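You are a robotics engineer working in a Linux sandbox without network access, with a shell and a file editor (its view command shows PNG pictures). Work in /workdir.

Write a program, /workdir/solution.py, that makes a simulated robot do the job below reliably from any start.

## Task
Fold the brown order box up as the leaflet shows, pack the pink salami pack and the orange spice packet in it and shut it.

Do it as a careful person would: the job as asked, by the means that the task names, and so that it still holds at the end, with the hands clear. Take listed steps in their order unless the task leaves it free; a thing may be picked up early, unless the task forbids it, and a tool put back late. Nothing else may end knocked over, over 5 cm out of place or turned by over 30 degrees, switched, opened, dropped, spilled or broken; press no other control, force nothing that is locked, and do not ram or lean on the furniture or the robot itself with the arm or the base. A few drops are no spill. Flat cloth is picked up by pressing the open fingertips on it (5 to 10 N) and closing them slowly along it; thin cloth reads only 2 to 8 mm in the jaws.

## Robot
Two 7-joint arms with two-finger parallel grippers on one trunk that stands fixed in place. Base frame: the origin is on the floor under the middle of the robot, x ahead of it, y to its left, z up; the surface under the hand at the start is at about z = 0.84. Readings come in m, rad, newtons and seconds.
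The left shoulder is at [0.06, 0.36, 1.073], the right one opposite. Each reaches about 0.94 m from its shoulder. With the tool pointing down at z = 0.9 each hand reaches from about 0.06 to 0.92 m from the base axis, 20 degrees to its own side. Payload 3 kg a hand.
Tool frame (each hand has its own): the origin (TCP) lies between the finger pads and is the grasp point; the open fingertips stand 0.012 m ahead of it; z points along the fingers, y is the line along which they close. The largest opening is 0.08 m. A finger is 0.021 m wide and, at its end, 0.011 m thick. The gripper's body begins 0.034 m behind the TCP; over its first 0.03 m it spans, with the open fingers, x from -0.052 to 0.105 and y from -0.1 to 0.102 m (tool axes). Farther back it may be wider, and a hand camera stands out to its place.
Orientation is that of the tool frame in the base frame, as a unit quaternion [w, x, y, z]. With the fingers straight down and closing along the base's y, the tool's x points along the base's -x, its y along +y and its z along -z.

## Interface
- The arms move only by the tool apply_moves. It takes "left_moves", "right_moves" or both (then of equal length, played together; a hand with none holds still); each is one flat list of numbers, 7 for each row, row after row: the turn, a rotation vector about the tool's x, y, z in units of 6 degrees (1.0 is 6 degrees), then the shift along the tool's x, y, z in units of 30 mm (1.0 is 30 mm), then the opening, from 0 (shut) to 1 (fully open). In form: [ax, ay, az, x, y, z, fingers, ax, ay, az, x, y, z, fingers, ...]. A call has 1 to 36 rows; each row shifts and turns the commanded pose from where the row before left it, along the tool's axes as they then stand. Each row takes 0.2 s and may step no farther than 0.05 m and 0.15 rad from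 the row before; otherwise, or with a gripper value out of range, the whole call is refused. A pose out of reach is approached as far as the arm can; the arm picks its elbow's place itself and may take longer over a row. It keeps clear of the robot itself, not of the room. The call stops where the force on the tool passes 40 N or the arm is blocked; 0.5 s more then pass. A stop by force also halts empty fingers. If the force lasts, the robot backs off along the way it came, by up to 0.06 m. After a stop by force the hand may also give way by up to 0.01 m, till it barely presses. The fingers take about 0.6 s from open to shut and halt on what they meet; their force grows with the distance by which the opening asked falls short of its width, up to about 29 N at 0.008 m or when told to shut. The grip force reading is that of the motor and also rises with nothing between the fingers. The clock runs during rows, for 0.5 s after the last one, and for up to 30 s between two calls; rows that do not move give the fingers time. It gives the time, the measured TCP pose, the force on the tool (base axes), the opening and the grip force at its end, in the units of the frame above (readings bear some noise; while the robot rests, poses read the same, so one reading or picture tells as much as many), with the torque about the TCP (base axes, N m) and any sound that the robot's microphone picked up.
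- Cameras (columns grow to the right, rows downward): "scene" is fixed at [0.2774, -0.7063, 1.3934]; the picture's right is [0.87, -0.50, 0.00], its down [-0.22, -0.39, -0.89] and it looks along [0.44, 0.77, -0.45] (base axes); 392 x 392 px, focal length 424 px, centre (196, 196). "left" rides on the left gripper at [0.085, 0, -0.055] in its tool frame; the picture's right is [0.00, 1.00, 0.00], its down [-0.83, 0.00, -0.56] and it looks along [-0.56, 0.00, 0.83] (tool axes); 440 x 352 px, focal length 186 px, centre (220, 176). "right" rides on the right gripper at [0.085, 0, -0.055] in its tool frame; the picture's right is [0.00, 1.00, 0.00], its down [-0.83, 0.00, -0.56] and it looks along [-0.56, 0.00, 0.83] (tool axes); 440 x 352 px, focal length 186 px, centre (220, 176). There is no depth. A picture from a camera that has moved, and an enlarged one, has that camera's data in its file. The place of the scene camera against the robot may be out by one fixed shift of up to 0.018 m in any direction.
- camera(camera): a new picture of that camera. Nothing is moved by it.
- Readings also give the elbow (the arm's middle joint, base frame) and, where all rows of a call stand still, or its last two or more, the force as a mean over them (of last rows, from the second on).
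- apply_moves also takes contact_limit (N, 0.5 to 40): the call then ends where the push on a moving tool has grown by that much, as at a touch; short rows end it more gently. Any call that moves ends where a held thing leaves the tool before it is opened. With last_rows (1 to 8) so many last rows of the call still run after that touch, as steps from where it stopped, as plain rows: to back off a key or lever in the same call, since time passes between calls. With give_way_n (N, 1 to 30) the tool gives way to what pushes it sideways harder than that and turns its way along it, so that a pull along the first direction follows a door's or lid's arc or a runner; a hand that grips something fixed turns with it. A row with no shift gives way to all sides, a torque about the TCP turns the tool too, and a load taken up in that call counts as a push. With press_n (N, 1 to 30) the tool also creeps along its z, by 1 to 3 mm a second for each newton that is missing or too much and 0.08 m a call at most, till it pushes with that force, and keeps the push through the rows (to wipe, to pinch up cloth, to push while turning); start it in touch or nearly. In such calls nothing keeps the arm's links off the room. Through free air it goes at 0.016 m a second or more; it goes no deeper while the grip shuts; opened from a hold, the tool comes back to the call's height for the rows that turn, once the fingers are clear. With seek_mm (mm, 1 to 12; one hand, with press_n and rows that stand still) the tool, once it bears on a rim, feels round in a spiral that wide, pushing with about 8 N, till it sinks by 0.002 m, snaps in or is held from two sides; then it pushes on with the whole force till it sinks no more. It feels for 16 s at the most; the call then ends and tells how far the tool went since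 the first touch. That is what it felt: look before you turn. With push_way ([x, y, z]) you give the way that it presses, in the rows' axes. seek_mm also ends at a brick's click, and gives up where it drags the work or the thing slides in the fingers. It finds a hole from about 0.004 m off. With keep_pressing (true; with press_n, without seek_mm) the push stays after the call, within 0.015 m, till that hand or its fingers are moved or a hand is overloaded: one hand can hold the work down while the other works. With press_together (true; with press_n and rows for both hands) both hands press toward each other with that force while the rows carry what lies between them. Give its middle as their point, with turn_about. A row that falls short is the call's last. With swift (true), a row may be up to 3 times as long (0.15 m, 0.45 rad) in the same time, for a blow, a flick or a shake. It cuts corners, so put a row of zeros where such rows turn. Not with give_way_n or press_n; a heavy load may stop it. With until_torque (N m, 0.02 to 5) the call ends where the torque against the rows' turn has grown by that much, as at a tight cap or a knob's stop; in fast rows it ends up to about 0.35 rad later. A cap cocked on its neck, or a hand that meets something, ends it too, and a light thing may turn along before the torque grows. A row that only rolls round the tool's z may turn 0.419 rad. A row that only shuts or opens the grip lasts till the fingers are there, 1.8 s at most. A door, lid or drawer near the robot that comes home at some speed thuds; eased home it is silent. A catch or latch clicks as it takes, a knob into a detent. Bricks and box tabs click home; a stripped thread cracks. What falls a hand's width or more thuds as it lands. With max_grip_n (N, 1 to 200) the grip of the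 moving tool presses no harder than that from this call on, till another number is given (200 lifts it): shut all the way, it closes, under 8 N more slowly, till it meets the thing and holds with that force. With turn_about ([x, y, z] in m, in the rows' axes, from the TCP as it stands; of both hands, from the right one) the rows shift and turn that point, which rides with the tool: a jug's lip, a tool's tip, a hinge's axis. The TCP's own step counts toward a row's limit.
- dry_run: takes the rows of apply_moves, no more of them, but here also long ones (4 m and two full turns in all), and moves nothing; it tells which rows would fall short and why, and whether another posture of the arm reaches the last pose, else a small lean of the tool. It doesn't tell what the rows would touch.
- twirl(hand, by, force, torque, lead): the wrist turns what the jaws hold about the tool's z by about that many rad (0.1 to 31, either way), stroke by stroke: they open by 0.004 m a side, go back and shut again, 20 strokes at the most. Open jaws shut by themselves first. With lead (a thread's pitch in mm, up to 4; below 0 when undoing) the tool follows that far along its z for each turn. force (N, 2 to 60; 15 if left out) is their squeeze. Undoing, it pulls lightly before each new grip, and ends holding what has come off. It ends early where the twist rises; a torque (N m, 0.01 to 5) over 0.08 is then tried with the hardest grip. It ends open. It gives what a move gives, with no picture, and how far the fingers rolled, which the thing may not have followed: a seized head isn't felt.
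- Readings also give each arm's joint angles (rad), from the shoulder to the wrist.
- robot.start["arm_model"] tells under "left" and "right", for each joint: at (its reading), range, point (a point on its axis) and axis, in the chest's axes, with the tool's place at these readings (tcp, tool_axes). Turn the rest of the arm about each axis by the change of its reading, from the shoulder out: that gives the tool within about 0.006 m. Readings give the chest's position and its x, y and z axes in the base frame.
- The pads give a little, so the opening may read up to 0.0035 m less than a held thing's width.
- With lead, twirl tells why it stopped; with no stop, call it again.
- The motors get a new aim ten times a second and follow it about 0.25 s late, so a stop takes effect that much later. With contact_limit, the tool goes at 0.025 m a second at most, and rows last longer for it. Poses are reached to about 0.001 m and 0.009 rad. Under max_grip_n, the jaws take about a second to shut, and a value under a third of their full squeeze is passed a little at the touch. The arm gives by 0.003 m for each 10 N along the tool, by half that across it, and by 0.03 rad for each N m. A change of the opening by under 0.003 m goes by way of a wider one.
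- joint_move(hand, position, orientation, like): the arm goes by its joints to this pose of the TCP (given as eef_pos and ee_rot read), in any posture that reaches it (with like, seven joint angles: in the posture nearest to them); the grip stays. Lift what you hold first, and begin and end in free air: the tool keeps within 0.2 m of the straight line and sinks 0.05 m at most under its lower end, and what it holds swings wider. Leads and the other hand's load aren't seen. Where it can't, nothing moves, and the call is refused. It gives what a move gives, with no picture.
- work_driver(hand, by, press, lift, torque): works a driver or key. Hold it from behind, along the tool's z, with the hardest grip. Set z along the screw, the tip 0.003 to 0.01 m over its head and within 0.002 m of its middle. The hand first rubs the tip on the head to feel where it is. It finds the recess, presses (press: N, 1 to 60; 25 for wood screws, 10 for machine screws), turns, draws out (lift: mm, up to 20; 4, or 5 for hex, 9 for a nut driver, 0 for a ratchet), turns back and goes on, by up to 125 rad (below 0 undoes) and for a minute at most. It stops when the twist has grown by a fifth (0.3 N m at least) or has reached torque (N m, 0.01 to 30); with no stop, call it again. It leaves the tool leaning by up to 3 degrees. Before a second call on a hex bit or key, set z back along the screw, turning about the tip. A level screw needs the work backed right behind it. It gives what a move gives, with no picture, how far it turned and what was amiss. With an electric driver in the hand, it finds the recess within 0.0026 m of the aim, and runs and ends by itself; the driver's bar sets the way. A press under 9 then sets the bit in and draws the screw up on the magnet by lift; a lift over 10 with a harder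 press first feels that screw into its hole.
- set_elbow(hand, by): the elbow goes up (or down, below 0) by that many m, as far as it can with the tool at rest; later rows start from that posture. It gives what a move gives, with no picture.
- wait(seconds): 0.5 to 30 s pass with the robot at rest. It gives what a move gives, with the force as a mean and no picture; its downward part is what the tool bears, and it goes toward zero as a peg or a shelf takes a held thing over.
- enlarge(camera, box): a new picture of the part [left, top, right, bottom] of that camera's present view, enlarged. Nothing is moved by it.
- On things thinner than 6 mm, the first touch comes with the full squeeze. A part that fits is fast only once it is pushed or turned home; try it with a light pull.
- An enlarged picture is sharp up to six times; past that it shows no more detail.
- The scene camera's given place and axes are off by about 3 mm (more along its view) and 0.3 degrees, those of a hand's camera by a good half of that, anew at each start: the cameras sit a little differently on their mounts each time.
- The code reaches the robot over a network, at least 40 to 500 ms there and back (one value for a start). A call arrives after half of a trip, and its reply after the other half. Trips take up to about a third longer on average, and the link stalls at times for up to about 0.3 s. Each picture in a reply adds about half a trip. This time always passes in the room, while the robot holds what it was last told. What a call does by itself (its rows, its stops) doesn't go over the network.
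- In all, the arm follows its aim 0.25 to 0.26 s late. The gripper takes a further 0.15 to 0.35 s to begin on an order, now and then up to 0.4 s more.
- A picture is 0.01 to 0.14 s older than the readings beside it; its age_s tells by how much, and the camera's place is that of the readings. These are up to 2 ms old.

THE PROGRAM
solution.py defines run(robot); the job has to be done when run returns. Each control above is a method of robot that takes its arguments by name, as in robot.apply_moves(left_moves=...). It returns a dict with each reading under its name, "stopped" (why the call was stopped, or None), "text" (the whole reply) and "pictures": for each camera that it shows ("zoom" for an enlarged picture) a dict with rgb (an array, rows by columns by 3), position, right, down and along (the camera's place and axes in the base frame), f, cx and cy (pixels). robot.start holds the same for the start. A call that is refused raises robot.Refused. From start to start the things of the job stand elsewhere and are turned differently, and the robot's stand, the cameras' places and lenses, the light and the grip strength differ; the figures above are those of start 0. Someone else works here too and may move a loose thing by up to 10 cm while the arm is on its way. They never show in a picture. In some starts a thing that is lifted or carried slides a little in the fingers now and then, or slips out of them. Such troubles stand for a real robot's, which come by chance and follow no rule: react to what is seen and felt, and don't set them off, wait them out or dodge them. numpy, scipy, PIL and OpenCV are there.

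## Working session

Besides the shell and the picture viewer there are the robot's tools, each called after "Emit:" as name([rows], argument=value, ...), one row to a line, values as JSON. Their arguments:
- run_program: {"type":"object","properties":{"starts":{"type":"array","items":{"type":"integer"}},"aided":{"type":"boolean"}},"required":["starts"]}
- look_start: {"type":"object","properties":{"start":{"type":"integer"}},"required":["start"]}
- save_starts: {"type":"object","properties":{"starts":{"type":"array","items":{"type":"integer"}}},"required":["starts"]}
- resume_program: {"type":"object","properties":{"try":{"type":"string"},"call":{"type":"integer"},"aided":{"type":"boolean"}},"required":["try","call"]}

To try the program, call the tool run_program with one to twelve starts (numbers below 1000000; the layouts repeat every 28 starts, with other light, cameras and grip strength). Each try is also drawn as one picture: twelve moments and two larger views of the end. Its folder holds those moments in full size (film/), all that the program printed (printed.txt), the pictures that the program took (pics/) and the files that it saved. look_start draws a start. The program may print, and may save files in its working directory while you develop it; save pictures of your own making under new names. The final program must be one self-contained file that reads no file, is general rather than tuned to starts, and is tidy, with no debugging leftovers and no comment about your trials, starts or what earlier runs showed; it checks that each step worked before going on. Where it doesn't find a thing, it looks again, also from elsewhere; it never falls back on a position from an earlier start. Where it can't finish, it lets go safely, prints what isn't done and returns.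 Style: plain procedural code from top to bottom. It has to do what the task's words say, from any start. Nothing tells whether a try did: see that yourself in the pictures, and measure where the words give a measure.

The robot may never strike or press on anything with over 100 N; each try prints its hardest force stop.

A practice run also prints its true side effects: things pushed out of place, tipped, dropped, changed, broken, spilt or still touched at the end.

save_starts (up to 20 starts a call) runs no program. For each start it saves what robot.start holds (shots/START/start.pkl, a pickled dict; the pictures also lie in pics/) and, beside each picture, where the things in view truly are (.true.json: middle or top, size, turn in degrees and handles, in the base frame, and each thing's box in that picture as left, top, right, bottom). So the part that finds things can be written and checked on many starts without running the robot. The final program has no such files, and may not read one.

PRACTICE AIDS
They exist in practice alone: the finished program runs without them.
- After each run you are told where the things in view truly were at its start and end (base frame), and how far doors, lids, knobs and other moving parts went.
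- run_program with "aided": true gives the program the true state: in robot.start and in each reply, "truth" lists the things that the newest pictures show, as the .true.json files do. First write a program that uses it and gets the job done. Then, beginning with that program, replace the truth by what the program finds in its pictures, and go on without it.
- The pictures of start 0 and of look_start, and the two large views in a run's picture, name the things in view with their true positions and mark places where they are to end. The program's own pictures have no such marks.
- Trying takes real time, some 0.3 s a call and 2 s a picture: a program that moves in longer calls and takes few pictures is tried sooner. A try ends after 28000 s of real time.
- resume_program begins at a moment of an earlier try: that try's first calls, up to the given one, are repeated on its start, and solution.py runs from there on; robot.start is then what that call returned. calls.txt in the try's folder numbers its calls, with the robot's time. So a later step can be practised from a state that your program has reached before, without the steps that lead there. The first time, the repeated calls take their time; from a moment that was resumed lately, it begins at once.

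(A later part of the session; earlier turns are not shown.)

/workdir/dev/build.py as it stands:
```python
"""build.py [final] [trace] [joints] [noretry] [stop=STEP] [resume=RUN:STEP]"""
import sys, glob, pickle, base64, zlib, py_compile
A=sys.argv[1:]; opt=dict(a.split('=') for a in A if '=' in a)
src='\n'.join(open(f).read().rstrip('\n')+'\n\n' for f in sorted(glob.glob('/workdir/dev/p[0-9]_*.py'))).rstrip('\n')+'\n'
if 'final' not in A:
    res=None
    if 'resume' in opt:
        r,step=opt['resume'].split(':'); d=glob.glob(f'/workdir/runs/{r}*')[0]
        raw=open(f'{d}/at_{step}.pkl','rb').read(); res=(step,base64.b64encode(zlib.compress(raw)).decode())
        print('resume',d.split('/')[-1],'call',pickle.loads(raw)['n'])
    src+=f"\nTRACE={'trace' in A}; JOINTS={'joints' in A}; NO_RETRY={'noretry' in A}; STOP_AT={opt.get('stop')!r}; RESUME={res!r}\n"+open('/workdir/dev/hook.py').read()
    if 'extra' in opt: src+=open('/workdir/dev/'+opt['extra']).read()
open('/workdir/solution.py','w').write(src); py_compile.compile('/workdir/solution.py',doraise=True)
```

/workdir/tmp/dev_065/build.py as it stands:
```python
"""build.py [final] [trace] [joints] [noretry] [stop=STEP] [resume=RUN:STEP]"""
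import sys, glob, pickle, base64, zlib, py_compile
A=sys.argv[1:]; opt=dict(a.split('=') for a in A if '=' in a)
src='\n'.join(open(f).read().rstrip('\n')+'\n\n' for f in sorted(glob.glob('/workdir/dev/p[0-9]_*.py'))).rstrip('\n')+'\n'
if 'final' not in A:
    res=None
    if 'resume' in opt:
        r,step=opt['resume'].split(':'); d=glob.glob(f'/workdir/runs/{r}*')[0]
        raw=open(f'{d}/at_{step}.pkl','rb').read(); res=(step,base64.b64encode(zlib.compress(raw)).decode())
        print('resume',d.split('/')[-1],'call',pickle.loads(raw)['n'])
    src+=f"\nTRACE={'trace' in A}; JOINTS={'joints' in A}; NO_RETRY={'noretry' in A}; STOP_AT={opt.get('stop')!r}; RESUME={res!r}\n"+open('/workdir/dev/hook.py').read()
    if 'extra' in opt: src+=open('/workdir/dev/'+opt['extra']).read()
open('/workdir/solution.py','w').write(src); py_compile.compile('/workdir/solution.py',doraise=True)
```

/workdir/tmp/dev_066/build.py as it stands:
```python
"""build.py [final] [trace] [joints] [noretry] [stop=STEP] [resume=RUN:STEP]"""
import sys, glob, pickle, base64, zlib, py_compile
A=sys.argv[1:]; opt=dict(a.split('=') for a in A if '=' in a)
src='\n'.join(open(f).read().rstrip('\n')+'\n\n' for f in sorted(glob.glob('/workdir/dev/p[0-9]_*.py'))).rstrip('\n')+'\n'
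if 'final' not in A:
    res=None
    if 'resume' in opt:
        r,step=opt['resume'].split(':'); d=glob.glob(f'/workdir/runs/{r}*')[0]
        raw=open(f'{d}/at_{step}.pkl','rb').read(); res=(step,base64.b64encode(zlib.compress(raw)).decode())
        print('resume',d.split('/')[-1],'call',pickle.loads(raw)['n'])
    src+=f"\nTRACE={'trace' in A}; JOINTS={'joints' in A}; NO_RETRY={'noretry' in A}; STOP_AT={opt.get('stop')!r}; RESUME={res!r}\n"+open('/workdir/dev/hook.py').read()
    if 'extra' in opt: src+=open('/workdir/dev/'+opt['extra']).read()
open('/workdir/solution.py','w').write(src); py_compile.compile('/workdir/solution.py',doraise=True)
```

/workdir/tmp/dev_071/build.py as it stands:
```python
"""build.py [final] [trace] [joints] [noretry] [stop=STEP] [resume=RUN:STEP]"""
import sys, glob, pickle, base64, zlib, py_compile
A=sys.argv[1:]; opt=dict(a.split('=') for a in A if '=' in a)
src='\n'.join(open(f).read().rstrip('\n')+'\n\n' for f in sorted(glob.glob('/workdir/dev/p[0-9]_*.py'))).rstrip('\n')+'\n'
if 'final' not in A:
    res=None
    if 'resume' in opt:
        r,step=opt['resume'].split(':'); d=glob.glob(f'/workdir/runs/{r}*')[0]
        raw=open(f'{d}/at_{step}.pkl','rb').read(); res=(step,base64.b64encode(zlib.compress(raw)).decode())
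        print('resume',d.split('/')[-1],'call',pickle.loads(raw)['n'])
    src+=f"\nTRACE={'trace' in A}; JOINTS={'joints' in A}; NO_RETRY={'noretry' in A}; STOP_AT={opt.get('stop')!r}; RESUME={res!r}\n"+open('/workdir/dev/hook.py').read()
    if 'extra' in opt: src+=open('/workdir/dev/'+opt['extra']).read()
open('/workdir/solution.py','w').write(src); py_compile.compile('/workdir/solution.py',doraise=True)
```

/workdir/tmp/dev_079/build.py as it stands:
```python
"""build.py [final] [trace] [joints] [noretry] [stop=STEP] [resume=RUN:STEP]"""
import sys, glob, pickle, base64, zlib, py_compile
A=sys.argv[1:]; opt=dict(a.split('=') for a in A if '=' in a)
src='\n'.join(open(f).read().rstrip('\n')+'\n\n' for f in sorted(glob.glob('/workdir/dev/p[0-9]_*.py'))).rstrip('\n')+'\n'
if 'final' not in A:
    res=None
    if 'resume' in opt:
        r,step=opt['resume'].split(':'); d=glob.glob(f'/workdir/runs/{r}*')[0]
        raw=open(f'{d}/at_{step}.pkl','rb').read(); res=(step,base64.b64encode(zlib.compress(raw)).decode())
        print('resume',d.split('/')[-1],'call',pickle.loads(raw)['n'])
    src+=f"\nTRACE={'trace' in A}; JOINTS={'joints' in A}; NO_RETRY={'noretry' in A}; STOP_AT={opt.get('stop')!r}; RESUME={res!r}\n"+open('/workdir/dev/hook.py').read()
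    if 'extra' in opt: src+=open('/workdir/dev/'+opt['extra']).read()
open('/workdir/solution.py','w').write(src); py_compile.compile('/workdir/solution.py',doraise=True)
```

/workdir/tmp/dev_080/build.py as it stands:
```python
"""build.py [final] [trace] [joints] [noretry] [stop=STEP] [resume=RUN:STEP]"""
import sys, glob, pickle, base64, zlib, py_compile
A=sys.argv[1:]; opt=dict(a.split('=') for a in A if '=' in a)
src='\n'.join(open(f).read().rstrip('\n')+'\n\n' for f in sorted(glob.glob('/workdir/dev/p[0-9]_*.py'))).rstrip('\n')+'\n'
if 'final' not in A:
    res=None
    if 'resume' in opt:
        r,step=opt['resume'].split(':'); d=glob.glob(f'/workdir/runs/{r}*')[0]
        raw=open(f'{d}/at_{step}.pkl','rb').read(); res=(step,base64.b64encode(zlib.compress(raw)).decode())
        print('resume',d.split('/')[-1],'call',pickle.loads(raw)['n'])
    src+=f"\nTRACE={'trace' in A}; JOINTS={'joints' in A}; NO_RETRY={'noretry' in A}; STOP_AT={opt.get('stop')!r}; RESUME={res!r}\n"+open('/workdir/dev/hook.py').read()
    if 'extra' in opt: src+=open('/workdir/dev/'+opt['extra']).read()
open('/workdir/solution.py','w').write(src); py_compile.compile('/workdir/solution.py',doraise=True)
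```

Emit:
run_program(starts=[3,31,59,99,43,22,78,21], aided=true)

```text
start 3: the program ran to its end; ended at 620 s after 284 calls; force stops 1, the hardest at 40 N; side effects: order right side is still touched; order right roll is still touched; order right inner is still touched; picture: runs/083_start3/film.png
truly, at the start (base frame, m): brown order box middle [0.714, 0.318, 0.841], turned -63.0 degrees; pink salami pack middle [0.625, -0.047, 0.853], turned -176.0 degrees; brown order box inside top [0.717, 0.32, 0.843], turned -63.0 degrees; orange spice packet middle [0.62, -0.129, 0.852], turned 175.0 degrees; brown order box left front ear middle [0.599, 0.377, 0.841], turned to -0.0 degrees (shut 90.0, open 0.0); small steel tray middle [0.625, -0.087, 0.846], turned -180.0 degrees; brown order box front wall middle [0.645, 0.283, 0.841], turned to 0.0 degrees (shut 90.0, open 0.0); brown order box left outer wall middle [0.66, 0.424, 0.841], turned to -0.0 degrees (shut 90.0, open 0.0); brown order box left wall top middle [0.644, 0.454, 0.841], turned to -0.0 degrees (shut 90.0, open 0.0); brown order box left inner wall middle [0.63, 0.483, 0.841], turned to -0.0 degrees (shut 90.0, open 0.0); order box leaflet middle [0.877, -0.115, 0.973], turned -90.0 degrees; brown order box left back ear middle [0.733, 0.446, 0.841], turned to 0.0 degrees (shut 90.0, open 0.0); brown order box right front ear middle [0.694, 0.19, 0.841], turned to -0.0 degrees (shut 90.0, open 0.0); brown order box back wall middle [0.782, 0.353, 0.841], turned to -0.0 degrees (shut 90.0, open 0.0); brown order box right outer wall middle [0.768, 0.212, 0.841], turned to -0.0 degrees (shut 90.0, open 0.0); brown order box left lid wing middle [0.804, 0.475,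 0.841], turned to 0.0 degrees (shut 90.0, open 0.0)
truly, at the end (base frame, m): brown order box middle [0.576, 0.181, 0.842], turned -89.0 degrees; pink salami pack middle [0.623, -0.045, 0.853], turned -176.0 degrees; brown order box inside top [0.58, 0.182, 0.843], turned -89.0 degrees; orange spice packet middle [0.619, -0.127, 0.852], turned 175.0 degrees; brown order box right outer wall middle [0.578, 0.093, 0.872], turned to 89.9 degrees (shut 90.0, open 0.0); brown order box right inner wall middle [0.578, 0.1, 0.872], turned to 86.0 degrees (shut 90.0, open 0.0); brown order box right front ear middle [0.549, 0.096, 0.872], turned to 89.4 degrees (shut 90.0, open 0.0); brown order box right wall top middle [0.578, 0.096, 0.902], turned to 94.5 degrees (shut 90.0, open 0.0); brown order box right back ear middle [0.605, 0.097, 0.871], turned to 89.4 degrees (shut 90.0, open 0.0); brown order box tuck flap middle [0.621, 0.182, 1.019], turned to 1.4 degrees (shut 90.0, open 0.0); brown order box front wall middle [0.527, 0.18, 0.872], turned to 84.9 degrees (shut 90.0, open 0.0); brown order box lid middle [0.624, 0.182, 0.948], turned to 4.5 degrees (shut 90.0, open 0.0); brown order box right lid wing middle [0.626, 0.083, 0.947], turned to -0.5 degrees (shut 90.0, open 0.0); brown order box left lid wing middle [0.621, 0.281, 0.947], turned to 0.7 degrees (shut 90.0, open 0.0); brown order box back wall middle [0.624, 0.183, 0.872], turned to 87.3 degrees (shut 90.0, open 0.0); brown order box left back ear middle [0.621, 0.288, 0.871], turned to -0.9 degrees (shut 90.0, open 0.0)
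truly, parts that move: brown order box left front ear turns from 90 (shut) to 0 (open) degrees: -0 at the start, -33 to -0 on the way, -14.6 at the end; brown order box front wall turns from 90 (shut) to 0 (open) degrees: 0 at the start, -0.1 to 151.3 on the way, 84.9 at the end; brown order box left outer wall turns from 90 (shut) to 0 (open) degrees: -0 at the start, -1.4 to 0.6 on the way, 0.1 at the end; brown order box left wall top turns from 90 (shut) to 0 (open) degrees: -0 at the start, -0 to 0.1 on the way, 0 at the end; brown order box left inner wall turns from 90 (shut) to 0 (open) degrees: -0 at the start, -0 to -0 on the way, -0 at the end; brown order box left back ear turns from 90 (shut) to 0 (open) degrees: 0 at the start, -2.9 to 0 on the way, -0.9 at the end; brown order box right front ear turns from 90 (shut) to 0 (open) degrees: -0 at the start, -33 to 163.5 on the way, 89.4 at the end; brown order box back wall turns from 90 (shut) to 0 (open) degrees: -0 at the start, -0 to 137.9 on the way, 87.3 at the end
build_right_side: the side wall did not come up
Not done: open lid wide, build left side, prepare right wing, prepare left wing, prepare tuck, place for packing, pack salami, pack spice, bring lid over, shut lid

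start 31: the program ran to its end; ended at 642 s after 298 calls; force stops 0; side effects: order right side is still touched; order right roll is still touched; order right inner is still touched; picture: runs/083_start31/film.png
truly, at the start (base frame, m): brown order box middle [0.714, 0.318, 0.841], turned -63.0 degrees; pink salami pack middle [0.625, -0.047, 0.853], turned -176.0 degrees; brown order box inside top [0.717, 0.32, 0.843], turned -63.0 degrees; orange spice packet middle [0.62, -0.129, 0.852], turned 175.0 degrees; brown order box left front ear middle [0.599, 0.377, 0.841], turned to -0.0 degrees (shut 90.0, open 0.0); brown order box front wall middle [0.645, 0.283, 0.841], turned to 0.0 degrees (shut 90.0, open 0.0); brown order box left outer wall middle [0.66, 0.424, 0.841], turned to -0.0 degrees (shut 90.0, open 0.0); brown order box left wall top middle [0.644, 0.454, 0.841], turned to -0.0 degrees (shut 90.0, open 0.0); brown order box left inner wall middle [0.63, 0.483, 0.841], turned to -0.0 degrees (shut 90.0, open 0.0); brown order box right front ear middle [0.694, 0.19, 0.841], turned to -0.0 degrees (shut 90.0, open 0.0); brown order box left back ear middle [0.733, 0.446, 0.841], turned to 0.0 degrees (shut 90.0, open 0.0); brown order box back wall middle [0.782, 0.353, 0.841], turned to -0.0 degrees (shut 90.0, open 0.0); brown order box right outer wall middle [0.768, 0.212, 0.841], turned to -0.0 degrees (shut 90.0, open 0.0); brown order box right wall top middle [0.783, 0.182, 0.841], turned to -0.0 degrees (shut 90.0, open 0.0)
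truly, at the end (base frame, m): brown order box middle [0.576, 0.181, 0.842], turned -89.0 degrees; pink salami pack middle [0.622, -0.044, 0.853], turned -176.0 degrees; brown order box inside top [0.58, 0.181, 0.843], turned -89.0 degrees; orange spice packet middle [0.618, -0.126, 0.852], turned 175.0 degrees; brown order box right outer wall middle [0.577, 0.093, 0.872], turned to 90.0 degrees (shut 90.0, open 0.0); brown order box right inner wall middle [0.577, 0.099, 0.872], turned to 86.1 degrees (shut 90.0, open 0.0); brown order box right front ear middle [0.548, 0.095, 0.872], turned to 89.4 degrees (shut 90.0, open 0.0); brown order box right wall top middle [0.577, 0.096, 0.902], turned to 94.4 degrees (shut 90.0, open 0.0); brown order box right back ear middle [0.605, 0.096, 0.871], turned to 89.4 degrees (shut 90.0, open 0.0); brown order box tuck flap middle [0.62, 0.181, 1.019], turned to 1.4 degrees (shut 90.0, open 0.0); brown order box front wall middle [0.526, 0.18, 0.872], turned to 84.5 degrees (shut 90.0, open 0.0); brown order box lid middle [0.623, 0.181, 0.947], turned to 4.9 degrees (shut 90.0, open 0.0); brown order box right lid wing middle [0.625, 0.082, 0.947], turned to -0.3 degrees (shut 90.0, open 0.0); brown order box back wall middle [0.624, 0.181, 0.872], turned to 87.4 degrees (shut 90.0, open 0.0); brown order box left lid wing middle [0.622, 0.28, 0.947], turned to 0.7 degrees (shut 90.0, open 0.0); brown order box left back ear middle [0.623, 0.287, 0.87], turned to -0.9 degrees (shut 90.0, open 0.0)
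truly, parts that move: brown order box left front ear turns from 90 (shut) to 0 (open) degrees: -0 at the start, -31.3 to -0 on the way, -13.2 at the end; brown order box front wall turns from 90 (shut) to 0 (open) degrees: 0 at the start, -0.1 to 150.7 on the way, 84.5 at the end; brown order box left outer wall turns from 90 (shut) to 0 (open) degrees: -0 at the start, -1.4 to 0.4 on the way, 0.1 at the end; brown order box left wall top turns from 90 (shut) to 0 (open) degrees: -0 at the start, -0 to -0 on the way, -0 at the end; brown order box left inner wall turns from 90 (shut) to 0 (open) degrees: -0 at the start, -0 to -0 on the way, -0 at the end; brown order box right front ear turns from 90 (shut) to 0 (open) degrees: -0 at the start, -31.3 to 168.2 on the way, 89.4 at the end; brown order box left back ear turns from 90 (shut) to 0 (open) degrees: 0 at the start, -3.1 to 0 on the way, -0.9 at the end; brown order box back wall turns from 90 (shut) to 0 (open) degrees: -0 at the start, -0 to 138.1 on the way, 87.4 at the end
build_right_side: the side wall did not come up
Not done: open lid wide, build left side, prepare right wing, prepare left wing, prepare tuck, place for packing, pack salami, pack spice, bring lid over, shut lid

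start 59: the program ran to its end; ended at 646 s after 289 calls; force stops 0; side effects: order right side is still touched; order right roll is still touched; order right inner is still touched; picture: runs/083_start59/film.png
truly, at the start (base frame, m): brown order box middle [0.714, 0.318, 0.841], turned -63.0 degrees; pink salami pack middle [0.625, -0.047, 0.853], turned -176.0 degrees; brown order box inside top [0.717, 0.32, 0.843], turned -63.0 degrees; orange spice packet middle [0.62, -0.129, 0.852], turned 175.0 degrees; small steel tray middle [0.625, -0.087, 0.846], turned -180.0 degrees; brown order box left front ear middle [0.599, 0.377, 0.841], turned to -0.0 degrees (shut 90.0, open 0.0); brown order box left wall top middle [0.644, 0.454, 0.841], turned to -0.0 degrees (shut 90.0, open 0.0); brown order box left inner wall middle [0.63, 0.483, 0.841], turned to -0.0 degrees (shut 90.0, open 0.0); brown order box front wall middle [0.645, 0.283, 0.841], turned to 0.0 degrees (shut 90.0, open 0.0); brown order box left outer wall middle [0.66, 0.424, 0.841], turned to -0.0 degrees (shut 90.0, open 0.0); brown order box left back ear middle [0.733, 0.446, 0.841], turned to 0.0 degrees (shut 90.0, open 0.0); order box leaflet middle [0.877, -0.115, 0.973], turned -90.0 degrees; brown order box right front ear middle [0.694, 0.19, 0.841], turned to -0.0 degrees (shut 90.0, open 0.0); brown order box back wall middle [0.782, 0.353, 0.841], turned to -0.0 degrees (shut 90.0, open 0.0)
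truly, at the end (base frame, m): brown order box middle [0.576, 0.182, 0.842], turned -89.0 degrees; pink salami pack middle [0.623, -0.043, 0.853], turned -176.0 degrees; brown order box inside top [0.58, 0.182, 0.843], turned -89.0 degrees; orange spice packet middle [0.618, -0.125, 0.852], turned 175.0 degrees; brown order box right outer wall middle [0.578, 0.094, 0.872], turned to 89.6 degrees (shut 90.0, open 0.0); brown order box right inner wall middle [0.578, 0.1, 0.872], turned to 85.8 degrees (shut 90.0, open 0.0); brown order box right front ear middle [0.548, 0.096, 0.872], turned to 89.3 degrees (shut 90.0, open 0.0); brown order box right wall top middle [0.578, 0.097, 0.902], turned to 94.7 degrees (shut 90.0, open 0.0); brown order box right back ear middle [0.605, 0.098, 0.871], turned to 89.4 degrees (shut 90.0, open 0.0); brown order box tuck flap middle [0.622, 0.182, 1.019], turned to 1.4 degrees (shut 90.0, open 0.0); brown order box front wall middle [0.527, 0.181, 0.872], turned to 84.6 degrees (shut 90.0, open 0.0); brown order box lid middle [0.624, 0.183, 0.948], turned to 4.6 degrees (shut 90.0, open 0.0); brown order box right lid wing middle [0.626, 0.084, 0.947], turned to -0.4 degrees (shut 90.0, open 0.0); brown order box back wall middle [0.624, 0.183, 0.872], turned to 87.0 degrees (shut 90.0, open 0.0); brown order box left lid wing middle [0.622, 0.282, 0.947], turned to 0.1 degrees (shut 90.0, open 0.0); brown order box left back ear middle [0.622, 0.288, 0.871], turned to -0.9 degrees (shut 90.0, open 0.0)
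truly, parts that move: brown order box left front ear turns from 90 (shut) to 0 (open) degrees: -0 at the start, -34.8 to -0 on the way, -15.3 at the end; brown order box left wall top turns from 90 (shut) to 0 (open) degrees: -0 at the start, -0 to 0.1 on the way, -0 at the end; brown order box left inner wall turns from 90 (shut) to 0 (open) degrees: -0 at the start, -0 to -0 on the way, -0 at the end; brown order box front wall turns from 90 (shut) to 0 (open) degrees: 0 at the start, -0.3 to 151.7 on the way, 84.6 at the end; brown order box left outer wall turns from 90 (shut) to 0 (open) degrees: -0 at the start, -1.4 to 0.4 on the way, 0.1 at the end; brown order box left back ear turns from 90 (shut) to 0 (open) degrees: 0 at the start, -2.8 to 0 on the way, -0.9 at the end; brown order box right front ear turns from 90 (shut) to 0 (open) degrees: -0 at the start, -34.8 to 166.2 on the way, 89.3 at the end; brown order box back wall turns from 90 (shut) to 0 (open) degrees: -0 at the start, -0 to 137.9 on the way, 87 at the end
build_right_side: the side wall did not come up
Not done: open lid wide, build left side, prepare right wing, prepare left wing, prepare tuck, place for packing, pack salami, pack spice, bring lid over, shut lid

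start 99: the program ran to its end; ended at 469 s after 229 calls; force stops 0; side effects: order right side is still touched; order right roll is still touched; order right inner is still touched; picture: runs/083_start99/film.png
truly, at the start (base frame, m): brown order box middle [0.689, 0.268, 0.841], turned -86.0 degrees; pink salami pack middle [0.697, -0.204, 0.853], turned 84.0 degrees; brown order box inside top [0.693, 0.269, 0.843], turned -86.0 degrees; orange spice packet middle [0.617, -0.184, 0.852], turned 75.0 degrees; brown order box left front ear middle [0.606, 0.368, 0.841], turned to -0.0 degrees (shut 90.0, open 0.0); brown order box front wall middle [0.612, 0.263, 0.841], turned to 0.0 degrees (shut 90.0, open 0.0); brown order box left outer wall middle [0.681, 0.387, 0.841], turned to -0.0 degrees (shut 90.0, open 0.0); brown order box left wall top middle [0.679, 0.421, 0.841], turned to -0.0 degrees (shut 90.0, open 0.0); brown order box left inner wall middle [0.676, 0.454, 0.841], turned to -0.0 degrees (shut 90.0, open 0.0); brown order box right front ear middle [0.621, 0.159, 0.841], turned to -0.0 degrees (shut 90.0, open 0.0); brown order box left back ear middle [0.757, 0.378, 0.841], turned to 0.0 degrees (shut 90.0, open 0.0); brown order box back wall middle [0.766, 0.274, 0.841], turned to -0.0 degrees (shut 90.0, open 0.0); brown order box right outer wall middle [0.697, 0.15, 0.841], turned to -0.0 degrees (shut 90.0, open 0.0); small steel tray middle [0.657, -0.197, 0.846], turned 80.0 degrees; brown order box right wall top middle [0.699, 0.116, 0.841], turned to -0.0 degrees (shut 90.0, open 0.0); brown order box right back ear middle [0.771, 0.169, 0.841], turned to 0.0 degrees (shut 90.0, open 0.0)
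truly, at the end (base frame, m): brown order box middle [0.608, 0.145, 0.842], turned -90.0 degrees; pink salami pack middle [0.697, -0.204, 0.853], turned 84.0 degrees; brown order box inside top [0.612, 0.145, 0.843], turned -90.0 degrees; orange spice packet middle [0.617, -0.184, 0.852], turned 75.0 degrees; brown order box right outer wall middle [0.608, 0.056, 0.872], turned to 90.0 degrees (shut 90.0, open 0.0); brown order box right inner wall middle [0.608, 0.063, 0.872], turned to 87.4 degrees (shut 90.0, open 0.0); brown order box right front ear middle [0.579, 0.059, 0.872], turned to 89.4 degrees (shut 90.0, open 0.0); brown order box right wall top middle [0.608, 0.06, 0.902], turned to 93.1 degrees (shut 90.0, open 0.0); brown order box right back ear middle [0.636, 0.06, 0.871], turned to 89.4 degrees (shut 90.0, open 0.0); brown order box tuck flap middle [0.654, 0.144, 1.019], turned to 1.4 degrees (shut 90.0, open 0.0); brown order box front wall middle [0.559, 0.145, 0.872], turned to 83.7 degrees (shut 90.0, open 0.0); brown order box right lid wing middle [0.657, 0.045, 0.947], turned to -0.6 degrees (shut 90.0, open 0.0); brown order box lid middle [0.656, 0.144, 0.948], turned to 4.2 degrees (shut 90.0, open 0.0); brown order box left lid wing middle [0.656, 0.243, 0.948], turned to 0.3 degrees (shut 90.0, open 0.0); brown order box back wall middle [0.656, 0.145, 0.872], turned to 87.4 degrees (shut 90.0, open 0.0); brown order box left back ear middle [0.656, 0.25, 0.871], turned to -0.9 degrees (shut 90.0, open 0.0)
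truly, parts that move: brown order box left front ear turns from 90 (shut) to 0 (open) degrees: -0 at the start, -31.4 to -0 on the way, -12.8 at the end; brown order box front wall turns from 90 (shut) to 0 (open) degrees: 0 at the start, -0.3 to 150.8 on the way, 83.7 at the end; brown order box left outer wall turns from 90 (shut) to 0 (open) degrees: -0 at the start, -1.4 to 0.5 on the way, 0.1 at the end; brown order box left wall top turns from 90 (shut) to 0 (open) degrees: -0 at the start, -0.1 to -0 on the way, -0.1 at the end; brown order box left inner wall turns from 90 (shut) to 0 (open) degrees: -0 at the start, -0.1 to -0 on the way, -0.1 at the end; brown order box right front ear turns from 90 (shut) to 0 (open) degrees: -0 at the start, -31.4 to 164.1 on the way, 89.4 at the end; brown order box left back ear turns from 90 (shut) to 0 (open) degrees: 0 at the start, -2.9 to 0 on the way, -0.9 at the end; brown order box back wall turns from 90 (shut) to 0 (open) degrees: -0 at the start, -0 to 137.9 on the way, 87.4 at the end
Not done: open lid wide, build left side, prepare right wing, prepare left wing, prepare tuck, place for packing, pack salami, pack spice, bring lid over, shut lid

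start 43: the program ran to its end; ended at 488 s after 221 calls; force stops 0; side effects: order right side is still touched; order right roll is still touched; order right inner is still touched; picture: runs/083_start43/film.png
truly, at the start (base frame, m): brown order box middle [0.689, 0.268, 0.841], turned -86.0 degrees; pink salami pack middle [0.697, -0.204, 0.853], turned 84.0 degrees; brown order box inside top [0.693, 0.269, 0.843], turned -86.0 degrees; orange spice packet middle [0.617, -0.184, 0.852], turned 75.0 degrees; brown order box front wall middle [0.612, 0.263, 0.841], turned to 0.0 degrees (shut 90.0, open 0.0); brown order box right front ear middle [0.621, 0.159, 0.841], turned to -0.0 degrees (shut 90.0, open 0.0); brown order box left front ear middle [0.606, 0.368, 0.841], turned to -0.0 degrees (shut 90.0, open 0.0); small steel tray middle [0.657, -0.197, 0.846], turned 80.0 degrees; brown order box right outer wall middle [0.697, 0.15, 0.841], turned to -0.0 degrees (shut 90.0, open 0.0); brown order box left outer wall middle [0.681, 0.387, 0.841], turned to -0.0 degrees (shut 90.0, open 0.0); brown order box right wall top middle [0.699, 0.116, 0.841], turned to -0.0 degrees (shut 90.0, open 0.0); brown order box left wall top middle [0.679, 0.421, 0.841], turned to -0.0 degrees (shut 90.0, open 0.0); brown order box right inner wall middle [0.701, 0.083, 0.841], turned to -0.0 degrees (shut 90.0, open 0.0); brown order box left inner wall middle [0.676, 0.454, 0.841], turned to -0.0 degrees (shut 90.0, open 0.0); brown order box back wall middle [0.766, 0.274, 0.841], turned to -0.0 degrees (shut 90.0, open 0.0); brown order box right back ear middle [0.771, 0.169, 0.841], turned to 0.0 degrees (shut 90.0, open 0.0)
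truly, at the end (base frame, m): brown order box middle [0.609, 0.145, 0.843], turned -89.0 degrees; pink salami pack middle [0.697, -0.204, 0.853], turned 84.0 degrees; brown order box inside top [0.613, 0.146, 0.844], turned -89.0 degrees; orange spice packet middle [0.617, -0.184, 0.852], turned 75.0 degrees; brown order box right outer wall middle [0.61, 0.057, 0.872], turned to 90.0 degrees (shut 90.0, open 0.0); brown order box right inner wall middle [0.61, 0.063, 0.872], turned to 86.2 degrees (shut 90.0, open 0.0); brown order box right front ear middle [0.581, 0.06, 0.872], turned to 89.4 degrees (shut 90.0, open 0.0); brown order box right wall top middle [0.61, 0.06, 0.902], turned to 94.3 degrees (shut 90.0, open 0.0); brown order box right back ear middle [0.638, 0.06, 0.871], turned to 89.4 degrees (shut 90.0, open 0.0); brown order box tuck flap middle [0.654, 0.144, 1.02], turned to 1.4 degrees (shut 90.0, open 0.0); brown order box front wall middle [0.56, 0.144, 0.873], turned to 84.5 degrees (shut 90.0, open 0.0); brown order box lid middle [0.657, 0.145, 0.948], turned to 5.2 degrees (shut 90.0, open 0.0); brown order box right lid wing middle [0.659, 0.046, 0.947], turned to -0.5 degrees (shut 90.0, open 0.0); brown order box left lid wing middle [0.656, 0.244, 0.949], turned to 1.0 degrees (shut 90.0, open 0.0); brown order box back wall middle [0.657, 0.146, 0.873], turned to 87.0 degrees (shut 90.0, open 0.0); brown order box left back ear middle [0.656, 0.251, 0.873], turned to -1.0 degrees (shut 90.0, open 0.0)
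truly, parts that move: brown order box front wall turns from 90 (shut) to 0 (open) degrees: 0 at the start, 0 to 151 on the way, 84.5 at the end; brown order box right front ear turns from 90 (shut) to 0 (open) degrees: -0 at the start, -32 to 163.3 on the way, 89.4 at the end; brown order box left front ear turns from 90 (shut) to 0 (open) degrees: -0 at the start, -32 to -0 on the way, -13.6 at the end; brown order box right outer wall turns from 90 (shut) to 0 (open) degrees: -0 at the start, -0.2 to 90.4 on the way, 90 at the end; brown order box left outer wall turns from 90 (shut) to 0 (open) degrees: -0 at the start, -1.4 to 0.5 on the way, 0.1 at the end; brown order box right wall top turns from 90 (shut) to 0 (open) degrees: -0 at the start, -0 to 96.2 on the way, 94.3 at the end; brown order box left wall top turns from 90 (shut) to 0 (open) degrees: -0 at the start, -0 to -0 on the way, 0 at the end; brown order box right inner wall turns from 90 (shut) to 0 (open) degrees: -0 at the start, -0 to 111.8 on the way, 86.2 at the end
Not done: open lid wide, build left side, prepare right wing, prepare left wing, prepare tuck, place for packing, pack salami, pack spice, bring lid over, shut lid

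start 22: the program ran to its end; ended at 570 s after 265 calls; force stops 0; side effects: order right side is still touched; order right roll is still touched; order right inner is still touched; picture: runs/083_start22/film.png
truly, at the start (base frame, m): brown order box middle [0.664, 0.378, 0.841], turned -57.0 degrees; pink salami pack middle [0.636, 0.019, 0.853], turned -169.0 degrees; brown order box inside top [0.668, 0.381, 0.843], turned -57.0 degrees; orange spice packet middle [0.641, -0.063, 0.852], turned -178.0 degrees; small steel tray middle [0.641, -0.02, 0.846], turned -173.0 degrees; order box leaflet middle [0.863, -0.054, 0.973], turned -93.0 degrees; brown order box left front ear middle [0.544, 0.425, 0.841], turned to -0.0 degrees (shut 90.0, open 0.0); brown order box front wall middle [0.6, 0.337, 0.841], turned to 0.0 degrees (shut 90.0, open 0.0); brown order box left outer wall middle [0.599, 0.478, 0.841], turned to -0.0 degrees (shut 90.0, open 0.0); brown order box left wall top middle [0.581, 0.507, 0.841], turned to -0.0 degrees (shut 90.0, open 0.0); brown order box left inner wall middle [0.563, 0.534, 0.841], turned to -0.0 degrees (shut 90.0, open 0.0); brown order box right front ear middle [0.659, 0.249, 0.841], turned to -0.0 degrees (shut 90.0, open 0.0); brown order box right inner wall middle [0.766, 0.223, 0.841], turned to -0.0 degrees (shut 90.0, open 0.0); brown order box left back ear middle [0.67, 0.508, 0.841], turned to 0.0 degrees (shut 90.0, open 0.0); brown order box right wall top middle [0.748, 0.25, 0.841], turned to -0.0 degrees (shut 90.0, open 0.0); brown order box right outer wall middle [0.729, 0.279, 0.841], turned to -0.0 degrees (shut 90.0, open 0.0)
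truly, at the end (base frame, m): brown order box middle [0.576, 0.219, 0.842], turned -88.0 degrees; pink salami pack middle [0.636, 0.019, 0.853], turned -169.0 degrees; brown order box inside top [0.58, 0.219, 0.843], turned -88.0 degrees; orange spice packet middle [0.641, -0.063, 0.852], turned -178.0 degrees; brown order box right outer wall middle [0.578, 0.13, 0.872], turned to 89.6 degrees (shut 90.0, open 0.0); brown order box right inner wall middle [0.578, 0.136, 0.872], turned to 85.6 degrees (shut 90.0, open 0.0); brown order box right front ear middle [0.549, 0.133, 0.872], turned to 89.3 degrees (shut 90.0, open 0.0); brown order box right wall top middle [0.578, 0.133, 0.902], turned to 94.8 degrees (shut 90.0, open 0.0); brown order box right back ear middle [0.605, 0.134, 0.871], turned to 89.4 degrees (shut 90.0, open 0.0); brown order box tuck flap middle [0.617, 0.219, 1.019], turned to 1.4 degrees (shut 90.0, open 0.0); brown order box front wall middle [0.526, 0.217, 0.872], turned to 84.8 degrees (shut 90.0, open 0.0); brown order box lid middle [0.622, 0.219, 0.948], turned to 5.9 degrees (shut 90.0, open 0.0); brown order box right lid wing middle [0.625, 0.12, 0.947], turned to -0.6 degrees (shut 90.0, open 0.0); brown order box back wall middle [0.623, 0.22, 0.873], turned to 87.7 degrees (shut 90.0, open 0.0); brown order box left lid wing middle [0.619, 0.318, 0.948], turned to 0.9 degrees (shut 90.0, open 0.0); small steel tray middle [0.641, -0.02, 0.846], turned -173.0 degrees
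truly, parts that move: brown order box left front ear turns from 90 (shut) to 0 (open) degrees: -0 at the start, -32.3 to -0 on the way, -14.2 at the end; brown order box front wall turns from 90 (shut) to 0 (open) degrees: 0 at the start, -0.1 to 151.1 on the way, 84.8 at the end; brown order box left outer wall turns from 90 (shut) to 0 (open) degrees: -0 at the start, -1.4 to 0.7 on the way, 0.1 at the end; brown order box left wall top turns from 90 (shut) to 0 (open) degrees: -0 at the start, -0 to -0 on the way, 0 at the end; brown order box left inner wall turns from 90 (shut) to 0 (open) degrees: -0 at the start, -0 to -0 on the way, 0 at the end; brown order box right front ear turns from 90 (shut) to 0 (open) degrees: -0 at the start, -32.3 to 166.2 on the way, 89.3 at the end; brown order box right inner wall turns from 90 (shut) to 0 (open) degrees: -0 at the start, -0 to 110.8 on the way, 85.6 at the end; brown order box left back ear turns from 90 (shut) to 0 (open) degrees: 0 at the start, -2.9 to 0 on the way, -1 at the end
raise_back_wall: the lid did not come up off the counter
Not done: open lid wide, build left side, prepare right wing, prepare left wing, prepare tuck, place for packing, pack salami, pack spice, bring lid over, shut lid

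start 78: the program ran to its end; ended at 512 s after 225 calls; force stops 0; side effects: order right side is still touched; order right roll is still touched; order right inner is still touched; picture: runs/083_start78/film.png
truly, at the start (base frame, m): brown order box middle [0.664, 0.378, 0.841], turned -57.0 degrees; pink salami pack middle [0.636, 0.019, 0.853], turned -169.0 degrees; brown order box inside top [0.668, 0.381, 0.843], turned -57.0 degrees; orange spice packet middle [0.641, -0.063, 0.852], turned -178.0 degrees; brown order box left front ear middle [0.544, 0.425, 0.841], turned to -0.0 degrees (shut 90.0, open 0.0); brown order box left inner wall middle [0.563, 0.534, 0.841], turned to -0.0 degrees (shut 90.0, open 0.0); brown order box left wall top middle [0.581, 0.507, 0.841], turned to -0.0 degrees (shut 90.0, open 0.0); brown order box left outer wall middle [0.599, 0.478, 0.841], turned to -0.0 degrees (shut 90.0, open 0.0); brown order box front wall middle [0.6, 0.337, 0.841], turned to 0.0 degrees (shut 90.0, open 0.0); brown order box left back ear middle [0.67, 0.508, 0.841], turned to 0.0 degrees (shut 90.0, open 0.0); brown order box back wall middle [0.729, 0.421, 0.841], turned to -0.0 degrees (shut 90.0, open 0.0); brown order box left lid wing middle [0.738, 0.544, 0.841], turned to 0.0 degrees (shut 90.0, open 0.0); brown order box right front ear middle [0.659, 0.249, 0.841], turned to -0.0 degrees (shut 90.0, open 0.0)
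truly, at the end (base frame, m): brown order box middle [0.572, 0.223, 0.842], turned -88.0 degrees; pink salami pack middle [0.636, 0.019, 0.853], turned -169.0 degrees; brown order box inside top [0.576, 0.223, 0.843], turned -88.0 degrees; orange spice packet middle [0.641, -0.063, 0.852], turned -178.0 degrees; brown order box right outer wall middle [0.575, 0.134, 0.872], turned to 89.6 degrees (shut 90.0, open 0.0); brown order box right inner wall middle [0.575, 0.14, 0.872], turned to 85.6 degrees (shut 90.0, open 0.0); brown order box right front ear middle [0.546, 0.136, 0.872], turned to 89.3 degrees (shut 90.0, open 0.0); brown order box right wall top middle [0.575, 0.137, 0.902], turned to 94.9 degrees (shut 90.0, open 0.0); brown order box right back ear middle [0.603, 0.138, 0.872], turned to 89.4 degrees (shut 90.0, open 0.0); brown order box tuck flap middle [0.617, 0.223, 1.019], turned to 1.4 degrees (shut 90.0, open 0.0); brown order box front wall middle [0.523, 0.221, 0.872], turned to 85.0 degrees (shut 90.0, open 0.0); brown order box lid middle [0.621, 0.223, 0.948], turned to 5.4 degrees (shut 90.0, open 0.0); brown order box right lid wing middle [0.624, 0.124, 0.947], turned to -0.6 degrees (shut 90.0, open 0.0); brown order box left lid wing middle [0.617, 0.322, 0.948], turned to 1.0 degrees (shut 90.0, open 0.0); brown order box back wall middle [0.62, 0.224, 0.873], turned to 86.7 degrees (shut 90.0, open 0.0); brown order box left back ear middle [0.618, 0.329, 0.871], turned to -1.0 degrees (shut 90.0, open 0.0)
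truly, parts that move: brown order box left front ear turns from 90 (shut) to 0 (open) degrees: -0 at the start, -32 to -0 on the way, -14 at the end; brown order box left inner wall turns from 90 (shut) to 0 (open) degrees: -0 at the start, -0 to -0 on the way, -0 at the end; brown order box left wall top turns from 90 (shut) to 0 (open) degrees: -0 at the start, -0 to -0 on the way, -0 at the end; brown order box left outer wall turns from 90 (shut) to 0 (open) degrees: -0 at the start, -1.4 to 0.4 on the way, 0.2 at the end; brown order box front wall turns from 90 (shut) to 0 (open) degrees: 0 at the start, -0.5 to 151 on the way, 85 at the end; brown order box left back ear turns from 90 (shut) to 0 (open) degrees: 0 at the start, -2.9 to 0 on the way, -1 at the end; brown order box back wall turns from 90 (shut) to 0 (open) degrees: -0 at the start, -0 to 137.8 on the way, 86.7 at the end; brown order box left lid wing turns from 90 (shut) to 0 (open) degrees: 0 at the start, -0.1 to 11.8 on the way, 1 at the end
Not done: open lid wide, build left side, prepare right wing, prepare left wing, prepare tuck, place for packing, pack salami, pack spice, bring lid over, shut lid

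start 21: the program ran to its end; ended at 506 s after 244 calls; force stops 0; side effects: order right side is still touched; order right roll is still touched; order right inner is still touched; picture: runs/083_start21/film.png
truly, at the start (base frame, m): brown order box middle [0.704, 0.385, 0.841], turned -65.0 degrees; pink salami pack middle [0.649, -0.096, 0.853], turned 26.0 degrees; brown order box inside top [0.708, 0.386, 0.843], turned -65.0 degrees; orange spice packet middle [0.623, -0.018, 0.852], turned 17.0 degrees; brown order box left front ear middle [0.591, 0.447, 0.841], turned to -0.0 degrees (shut 90.0, open 0.0); brown order box front wall middle [0.635, 0.352, 0.841], turned to 0.0 degrees (shut 90.0, open 0.0); small steel tray middle [0.634, -0.059, 0.846], turned 22.0 degrees; brown order box right front ear middle [0.681, 0.257, 0.841], turned to -0.0 degrees (shut 90.0, open 0.0); brown order box left outer wall middle [0.654, 0.492, 0.841], turned to -0.0 degrees (shut 90.0, open 0.0); brown order box left wall top middle [0.639, 0.523, 0.841], turned to -0.0 degrees (shut 90.0, open 0.0); order box leaflet middle [0.86, -0.047, 0.973], turned -90.0 degrees; brown order box left inner wall middle [0.625, 0.553, 0.841], turned to -0.0 degrees (shut 90.0, open 0.0); brown order box right outer wall middle [0.755, 0.277, 0.841], turned to -0.0 degrees (shut 90.0, open 0.0); brown order box left back ear middle [0.728, 0.512, 0.841], turned to 0.0 degrees (shut 90.0, open 0.0); brown order box back wall middle [0.774, 0.417, 0.841], turned to -0.0 degrees (shut 90.0, open 0.0); brown order box right wall top middle [0.769, 0.246, 0.841], turned to -0.0 degrees (shut 90.0, open 0.0)
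truly, at the end (base frame, m): brown order box middle [0.575, 0.193, 0.842], turned -89.0 degrees; pink salami pack middle [0.649, -0.096, 0.853], turned 26.0 degrees; brown order box inside top [0.579, 0.194, 0.844], turned -89.0 degrees; orange spice packet middle [0.623, -0.018, 0.852], turned 17.0 degrees; brown order box right outer wall middle [0.577, 0.105, 0.872], turned to 89.9 degrees (shut 90.0, open 0.0); brown order box right inner wall middle [0.577, 0.111, 0.873], turned to 88.2 degrees (shut 90.0, open 0.0); brown order box right front ear middle [0.547, 0.107, 0.872], turned to 89.4 degrees (shut 90.0, open 0.0); brown order box right wall top middle [0.577, 0.108, 0.902], turned to 92.4 degrees (shut 90.0, open 0.0); brown order box right back ear middle [0.604, 0.109, 0.871], turned to 89.4 degrees (shut 90.0, open 0.0); brown order box tuck flap middle [0.619, 0.192, 1.02], turned to 1.4 degrees (shut 90.0, open 0.0); brown order box front wall middle [0.525, 0.192, 0.872], turned to 83.5 degrees (shut 90.0, open 0.0); brown order box lid middle [0.622, 0.193, 0.948], turned to 3.5 degrees (shut 90.0, open 0.0); brown order box right lid wing middle [0.624, 0.094, 0.947], turned to 0.1 degrees (shut 90.0, open 0.0); brown order box left lid wing middle [0.62, 0.292, 0.949], turned to 0.6 degrees (shut 90.0, open 0.0); brown order box back wall middle [0.623, 0.194, 0.873], turned to 88.3 degrees (shut 90.0, open 0.0); brown order box left back ear middle [0.621, 0.299, 0.872], turned to -1.0 degrees (shut 90.0, open 0.0)
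truly, parts that move: brown order box left front ear turns from 90 (shut) to 0 (open) degrees: -0 at the start, -31.2 to -0 on the way, -12.6 at the end; brown order box front wall turns from 90 (shut) to 0 (open) degrees: 0 at the start, 0 to 150.7 on the way, 83.5 at the end; brown order box right front ear turns from 90 (shut) to 0 (open) degrees: -0 at the start, -31.2 to 159.8 on the way, 89.4 at the end; brown order box left outer wall turns from 90 (shut) to 0 (open) degrees: -0 at the start, -1.4 to 0.3 on the way, 0.1 at the end; brown order box left wall top turns from 90 (shut) to 0 (open) degrees: -0 at the start, -0.1 to 0.1 on the way, -0 at the end; brown order box left inner wall turns from 90 (shut) to 0 (open) degrees: -0 at the start, -0 to 0.3 on the way, 0 at the end; brown order box right outer wall turns from 90 (shut) to 0 (open) degrees: -0 at the start, -0.2 to 90.4 on the way, 89.9 at the end; brown order box left back ear turns from 90 (shut) to 0 (open) degrees: 0 at the start, -3 to 0 on the way, -1 at the end
Not done: open lid wide, build left side, prepare right wing, prepare left wing, prepare tuck, place for packing, pack salami, pack spice, bring lid over, shut lid
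```

```bash
cd /workdir; for s in 3 31 59 99 22; do echo "== $s"; grep -h "ROOM" runs/083_start$s/log.txt; grep -h "lift_side\|lift_edge" runs/083_start$s/log.txt | grep " R " | cut -c1-62 | awk 'NR<=6'; done; grep -h "OOR\|leant" runs/083_start*/log.txt | cut -c1-200 | head; python3 dev/build.py final; awk 'length>120' solution.py; diff tmp/final_080.py solution.py
```

```text
== 3
ROOM 331 356.12372701134484 [620.  -95.9] 502.8457034080015
 170 lift_side:1121 R 237,-23,60.4 F-0,1,0 w4.6 q0.4,0.4,0.3,2
 171 lift_side:1122 R 237,-24,12.2 F1,-0,0 w4.6 q0.4,0.5,0.3,2
 173 lift_side:1122 R 236,-24,12.1 F3,-3,13 w5.0 q0.4,0.5,0.3,
 174 lift_side:1123 R 237,-24,12.0 F-0,-2,14 w4.7 q0.4,0.5,0.3
 175 lift_side:1123 R 237,-23,11.3 F0,-1,17 w4.5 q0.4,0.5,0.3,
 176 lift_side:1123 R 237,-23,11.4 F-2,2,16 w4.4 q0.4,0.5,0.3,
== 31
ROOM 331 355.1055559052316 [621.9 -93.9] 502.9981466534516
 185 lift_side:1121 R 235,-26,61.4 F0,1,0 w3.7 q0.4,0.4,0.3,2.
 186 lift_side:1122 R 236,-23,11.3 F2,-1,9 w4.2 q0.4,0.5,0.2,2
 187 lift_side:1123 R 236,-23,10.9 F-0,-1,16 w4.0 q0.4,0.5,0.2
 188 lift_side:1123 R 236,-23,11.0 F1,-1,15 w4.0 q0.4,0.5,0.2,
 189 lift_side:1123 R 236,-23,10.8 F-2,3,18 w3.6 q0.4,0.5,0.2,
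 190 lift_side:1123 R 237,-23,10.8 F-3,3,17 w3.6 q0.4,0.5,0.2,
== 59
ROOM 331 357.99677532733494 [616.3 -92.4] 502.8757691200203
 176 lift_side:1121 R 234,-23,61.8 F-1,-0,1 w4.7 q0.4,0.4,0.3,
 177 lift_side:1122 R 236,-23,11.2 F3,-1,11 w5.4 q0.4,0.5,0.2,
 178 lift_side:1123 R 236,-23,11.0 F-2,1,12 w4.5 q0.4,0.5,0.2,
 179 lift_side:1123 R 236,-23,10.8 F-1,-2,17 w4.5 q0.4,0.5,0.2
 180 lift_side:1123 R 237,-23,11.3 F-3,2,17 w3.9 q0.4,0.5,0.3,
 181 lift_side:1123 R 237,-23,11.1 F-5,2,18 w3.8 q0.4,0.5,0.3,
== 99
ROOM 353.8636084949092 353.8636084949092 [ 656.2 -192.4] 552.0782543884259
 170 lift_side:1121 R 236,-24,60.1 F-0,-0,0 w4.4 q0.5,0.4,-0.0
 171 lift_side:1122 R 237,-24,7.3 F0,0,0 w4.4 q0.6,0.5,-0.1,2.
 172 lift_side:1123 R 237,-24,3.1 F-0,1,0 w4.4 q0.6,0.5,-0.1,2
 173 lift_side:1123 R 236,-24,0.9 F-1,0,-1 w4.4 q0.6,0.5,-0.1,
 174 lift_edge:889 R 227,-24,0.7 F3,0,0 w4.1 q0.6,0.5,-0.1,2.0
 175 lift_edge:889 R 226,-24,1.2 F6,1,-0 w3.7 q0.6,0.5,-0.1,2.
== 22
ROOM 345.3636842252206 345.3636842252206 [636.8 -33.7] 503.9183675875832
 206 lift_side:1121 R 237,-25,63.3 F-1,-0,0 w3.2 q0.5,0.5,0.3,
 207 lift_side:1122 R 239,-22,4.7 F2,0,0 w3.2 q0.4,0.7,0.3,1.7
 208 lift_side:1123 R 236,-24,2.6 F-0,1,-0 w3.2 q0.5,0.7,0.3,1
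 209 lift_side:1123 R 237,-25,1.4 F0,1,1 w3.2 q0.5,0.6,0.3,1.8
 210 lift_edge:889 R 226,-24,1.2 F3,0,0 w2.4 q0.5,0.7,0.3,1.7,
 211 lift_edge:889 R 226,-24,0.9 F6,0,0 w2.1 q0.5,0.7,0.3,1.7,
25a26
> TRAY_RADIUS = 120
765a767,772
> def strip_room():
>     """How far from the tray the box must lie for a finger to get down between the tray and the right strip."""
>     behind = scene['tray'][0] - (work_place(0)[:2] @ rot_z(scene['bearing'])[:2, 0] - 14)
>     return max(340, 250 + np.sqrt(max(0, TRAY_RADIUS ** 2 - behind ** 2)))
> 
> 
769c776
<     tray = 125 - np.abs(points - complex(*scene['tray']))
---
>     tray = TRAY_RADIUS + 5 - np.abs(points - complex(*scene['tray']))
1011c1018
<     carry(robot, RIGHT, work_place(340, LEFT))
---
>     carry(robot, RIGHT, work_place(strip_room(), LEFT))
1049c1056
<     """Pinch the front wall, and hold the box down by it."""
---
>     """Pinch the front wall, and hold the box down by it; farther from the tray if the right strip has stayed flat."""
1058a1066,1067
>     elif ('front ear', RIGHT) in done and state['outer wall', RIGHT] < 20:
>         carry(robot, hand, (state['x'], state['y'] + 18, state['yaw']))
```

```bash
cd /workdir; python3 -m py_compile solution.py && echo ok; wc -l solution.py; diff tmp/final_080.py solution.py | head -60
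```

```text
ok
1668 solution.py
25a26
> TRAY_RADIUS = 120
765a767,772
> def strip_room():
>     """How far from the tray the box must lie for a finger to get down between the tray and the right strip."""
>     behind = scene['tray'][0] - (work_place(0)[:2] @ rot_z(scene['bearing'])[:2, 0] - 14)
>     return max(340, 250 + np.sqrt(max(0, TRAY_RADIUS ** 2 - behind ** 2)))
> 
> 
769c776
<     tray = 125 - np.abs(points - complex(*scene['tray']))
---
>     tray = TRAY_RADIUS + 5 - np.abs(points - complex(*scene['tray']))
1011c1018
<     carry(robot, RIGHT, work_place(340, LEFT))
---
>     carry(robot, RIGHT, work_place(strip_room(), LEFT))
1049c1056
<     """Pinch the front wall, and hold the box down by it."""
---
>     """Pinch the front wall, and hold the box down by it; farther from the tray if the right strip has stayed flat."""
1058a1066,1067
>     elif ('front ear', RIGHT) in done and state['outer wall', RIGHT] < 20:
>         carry(robot, hand, (state['x'], state['y'] + 18, state['yaw']))
```

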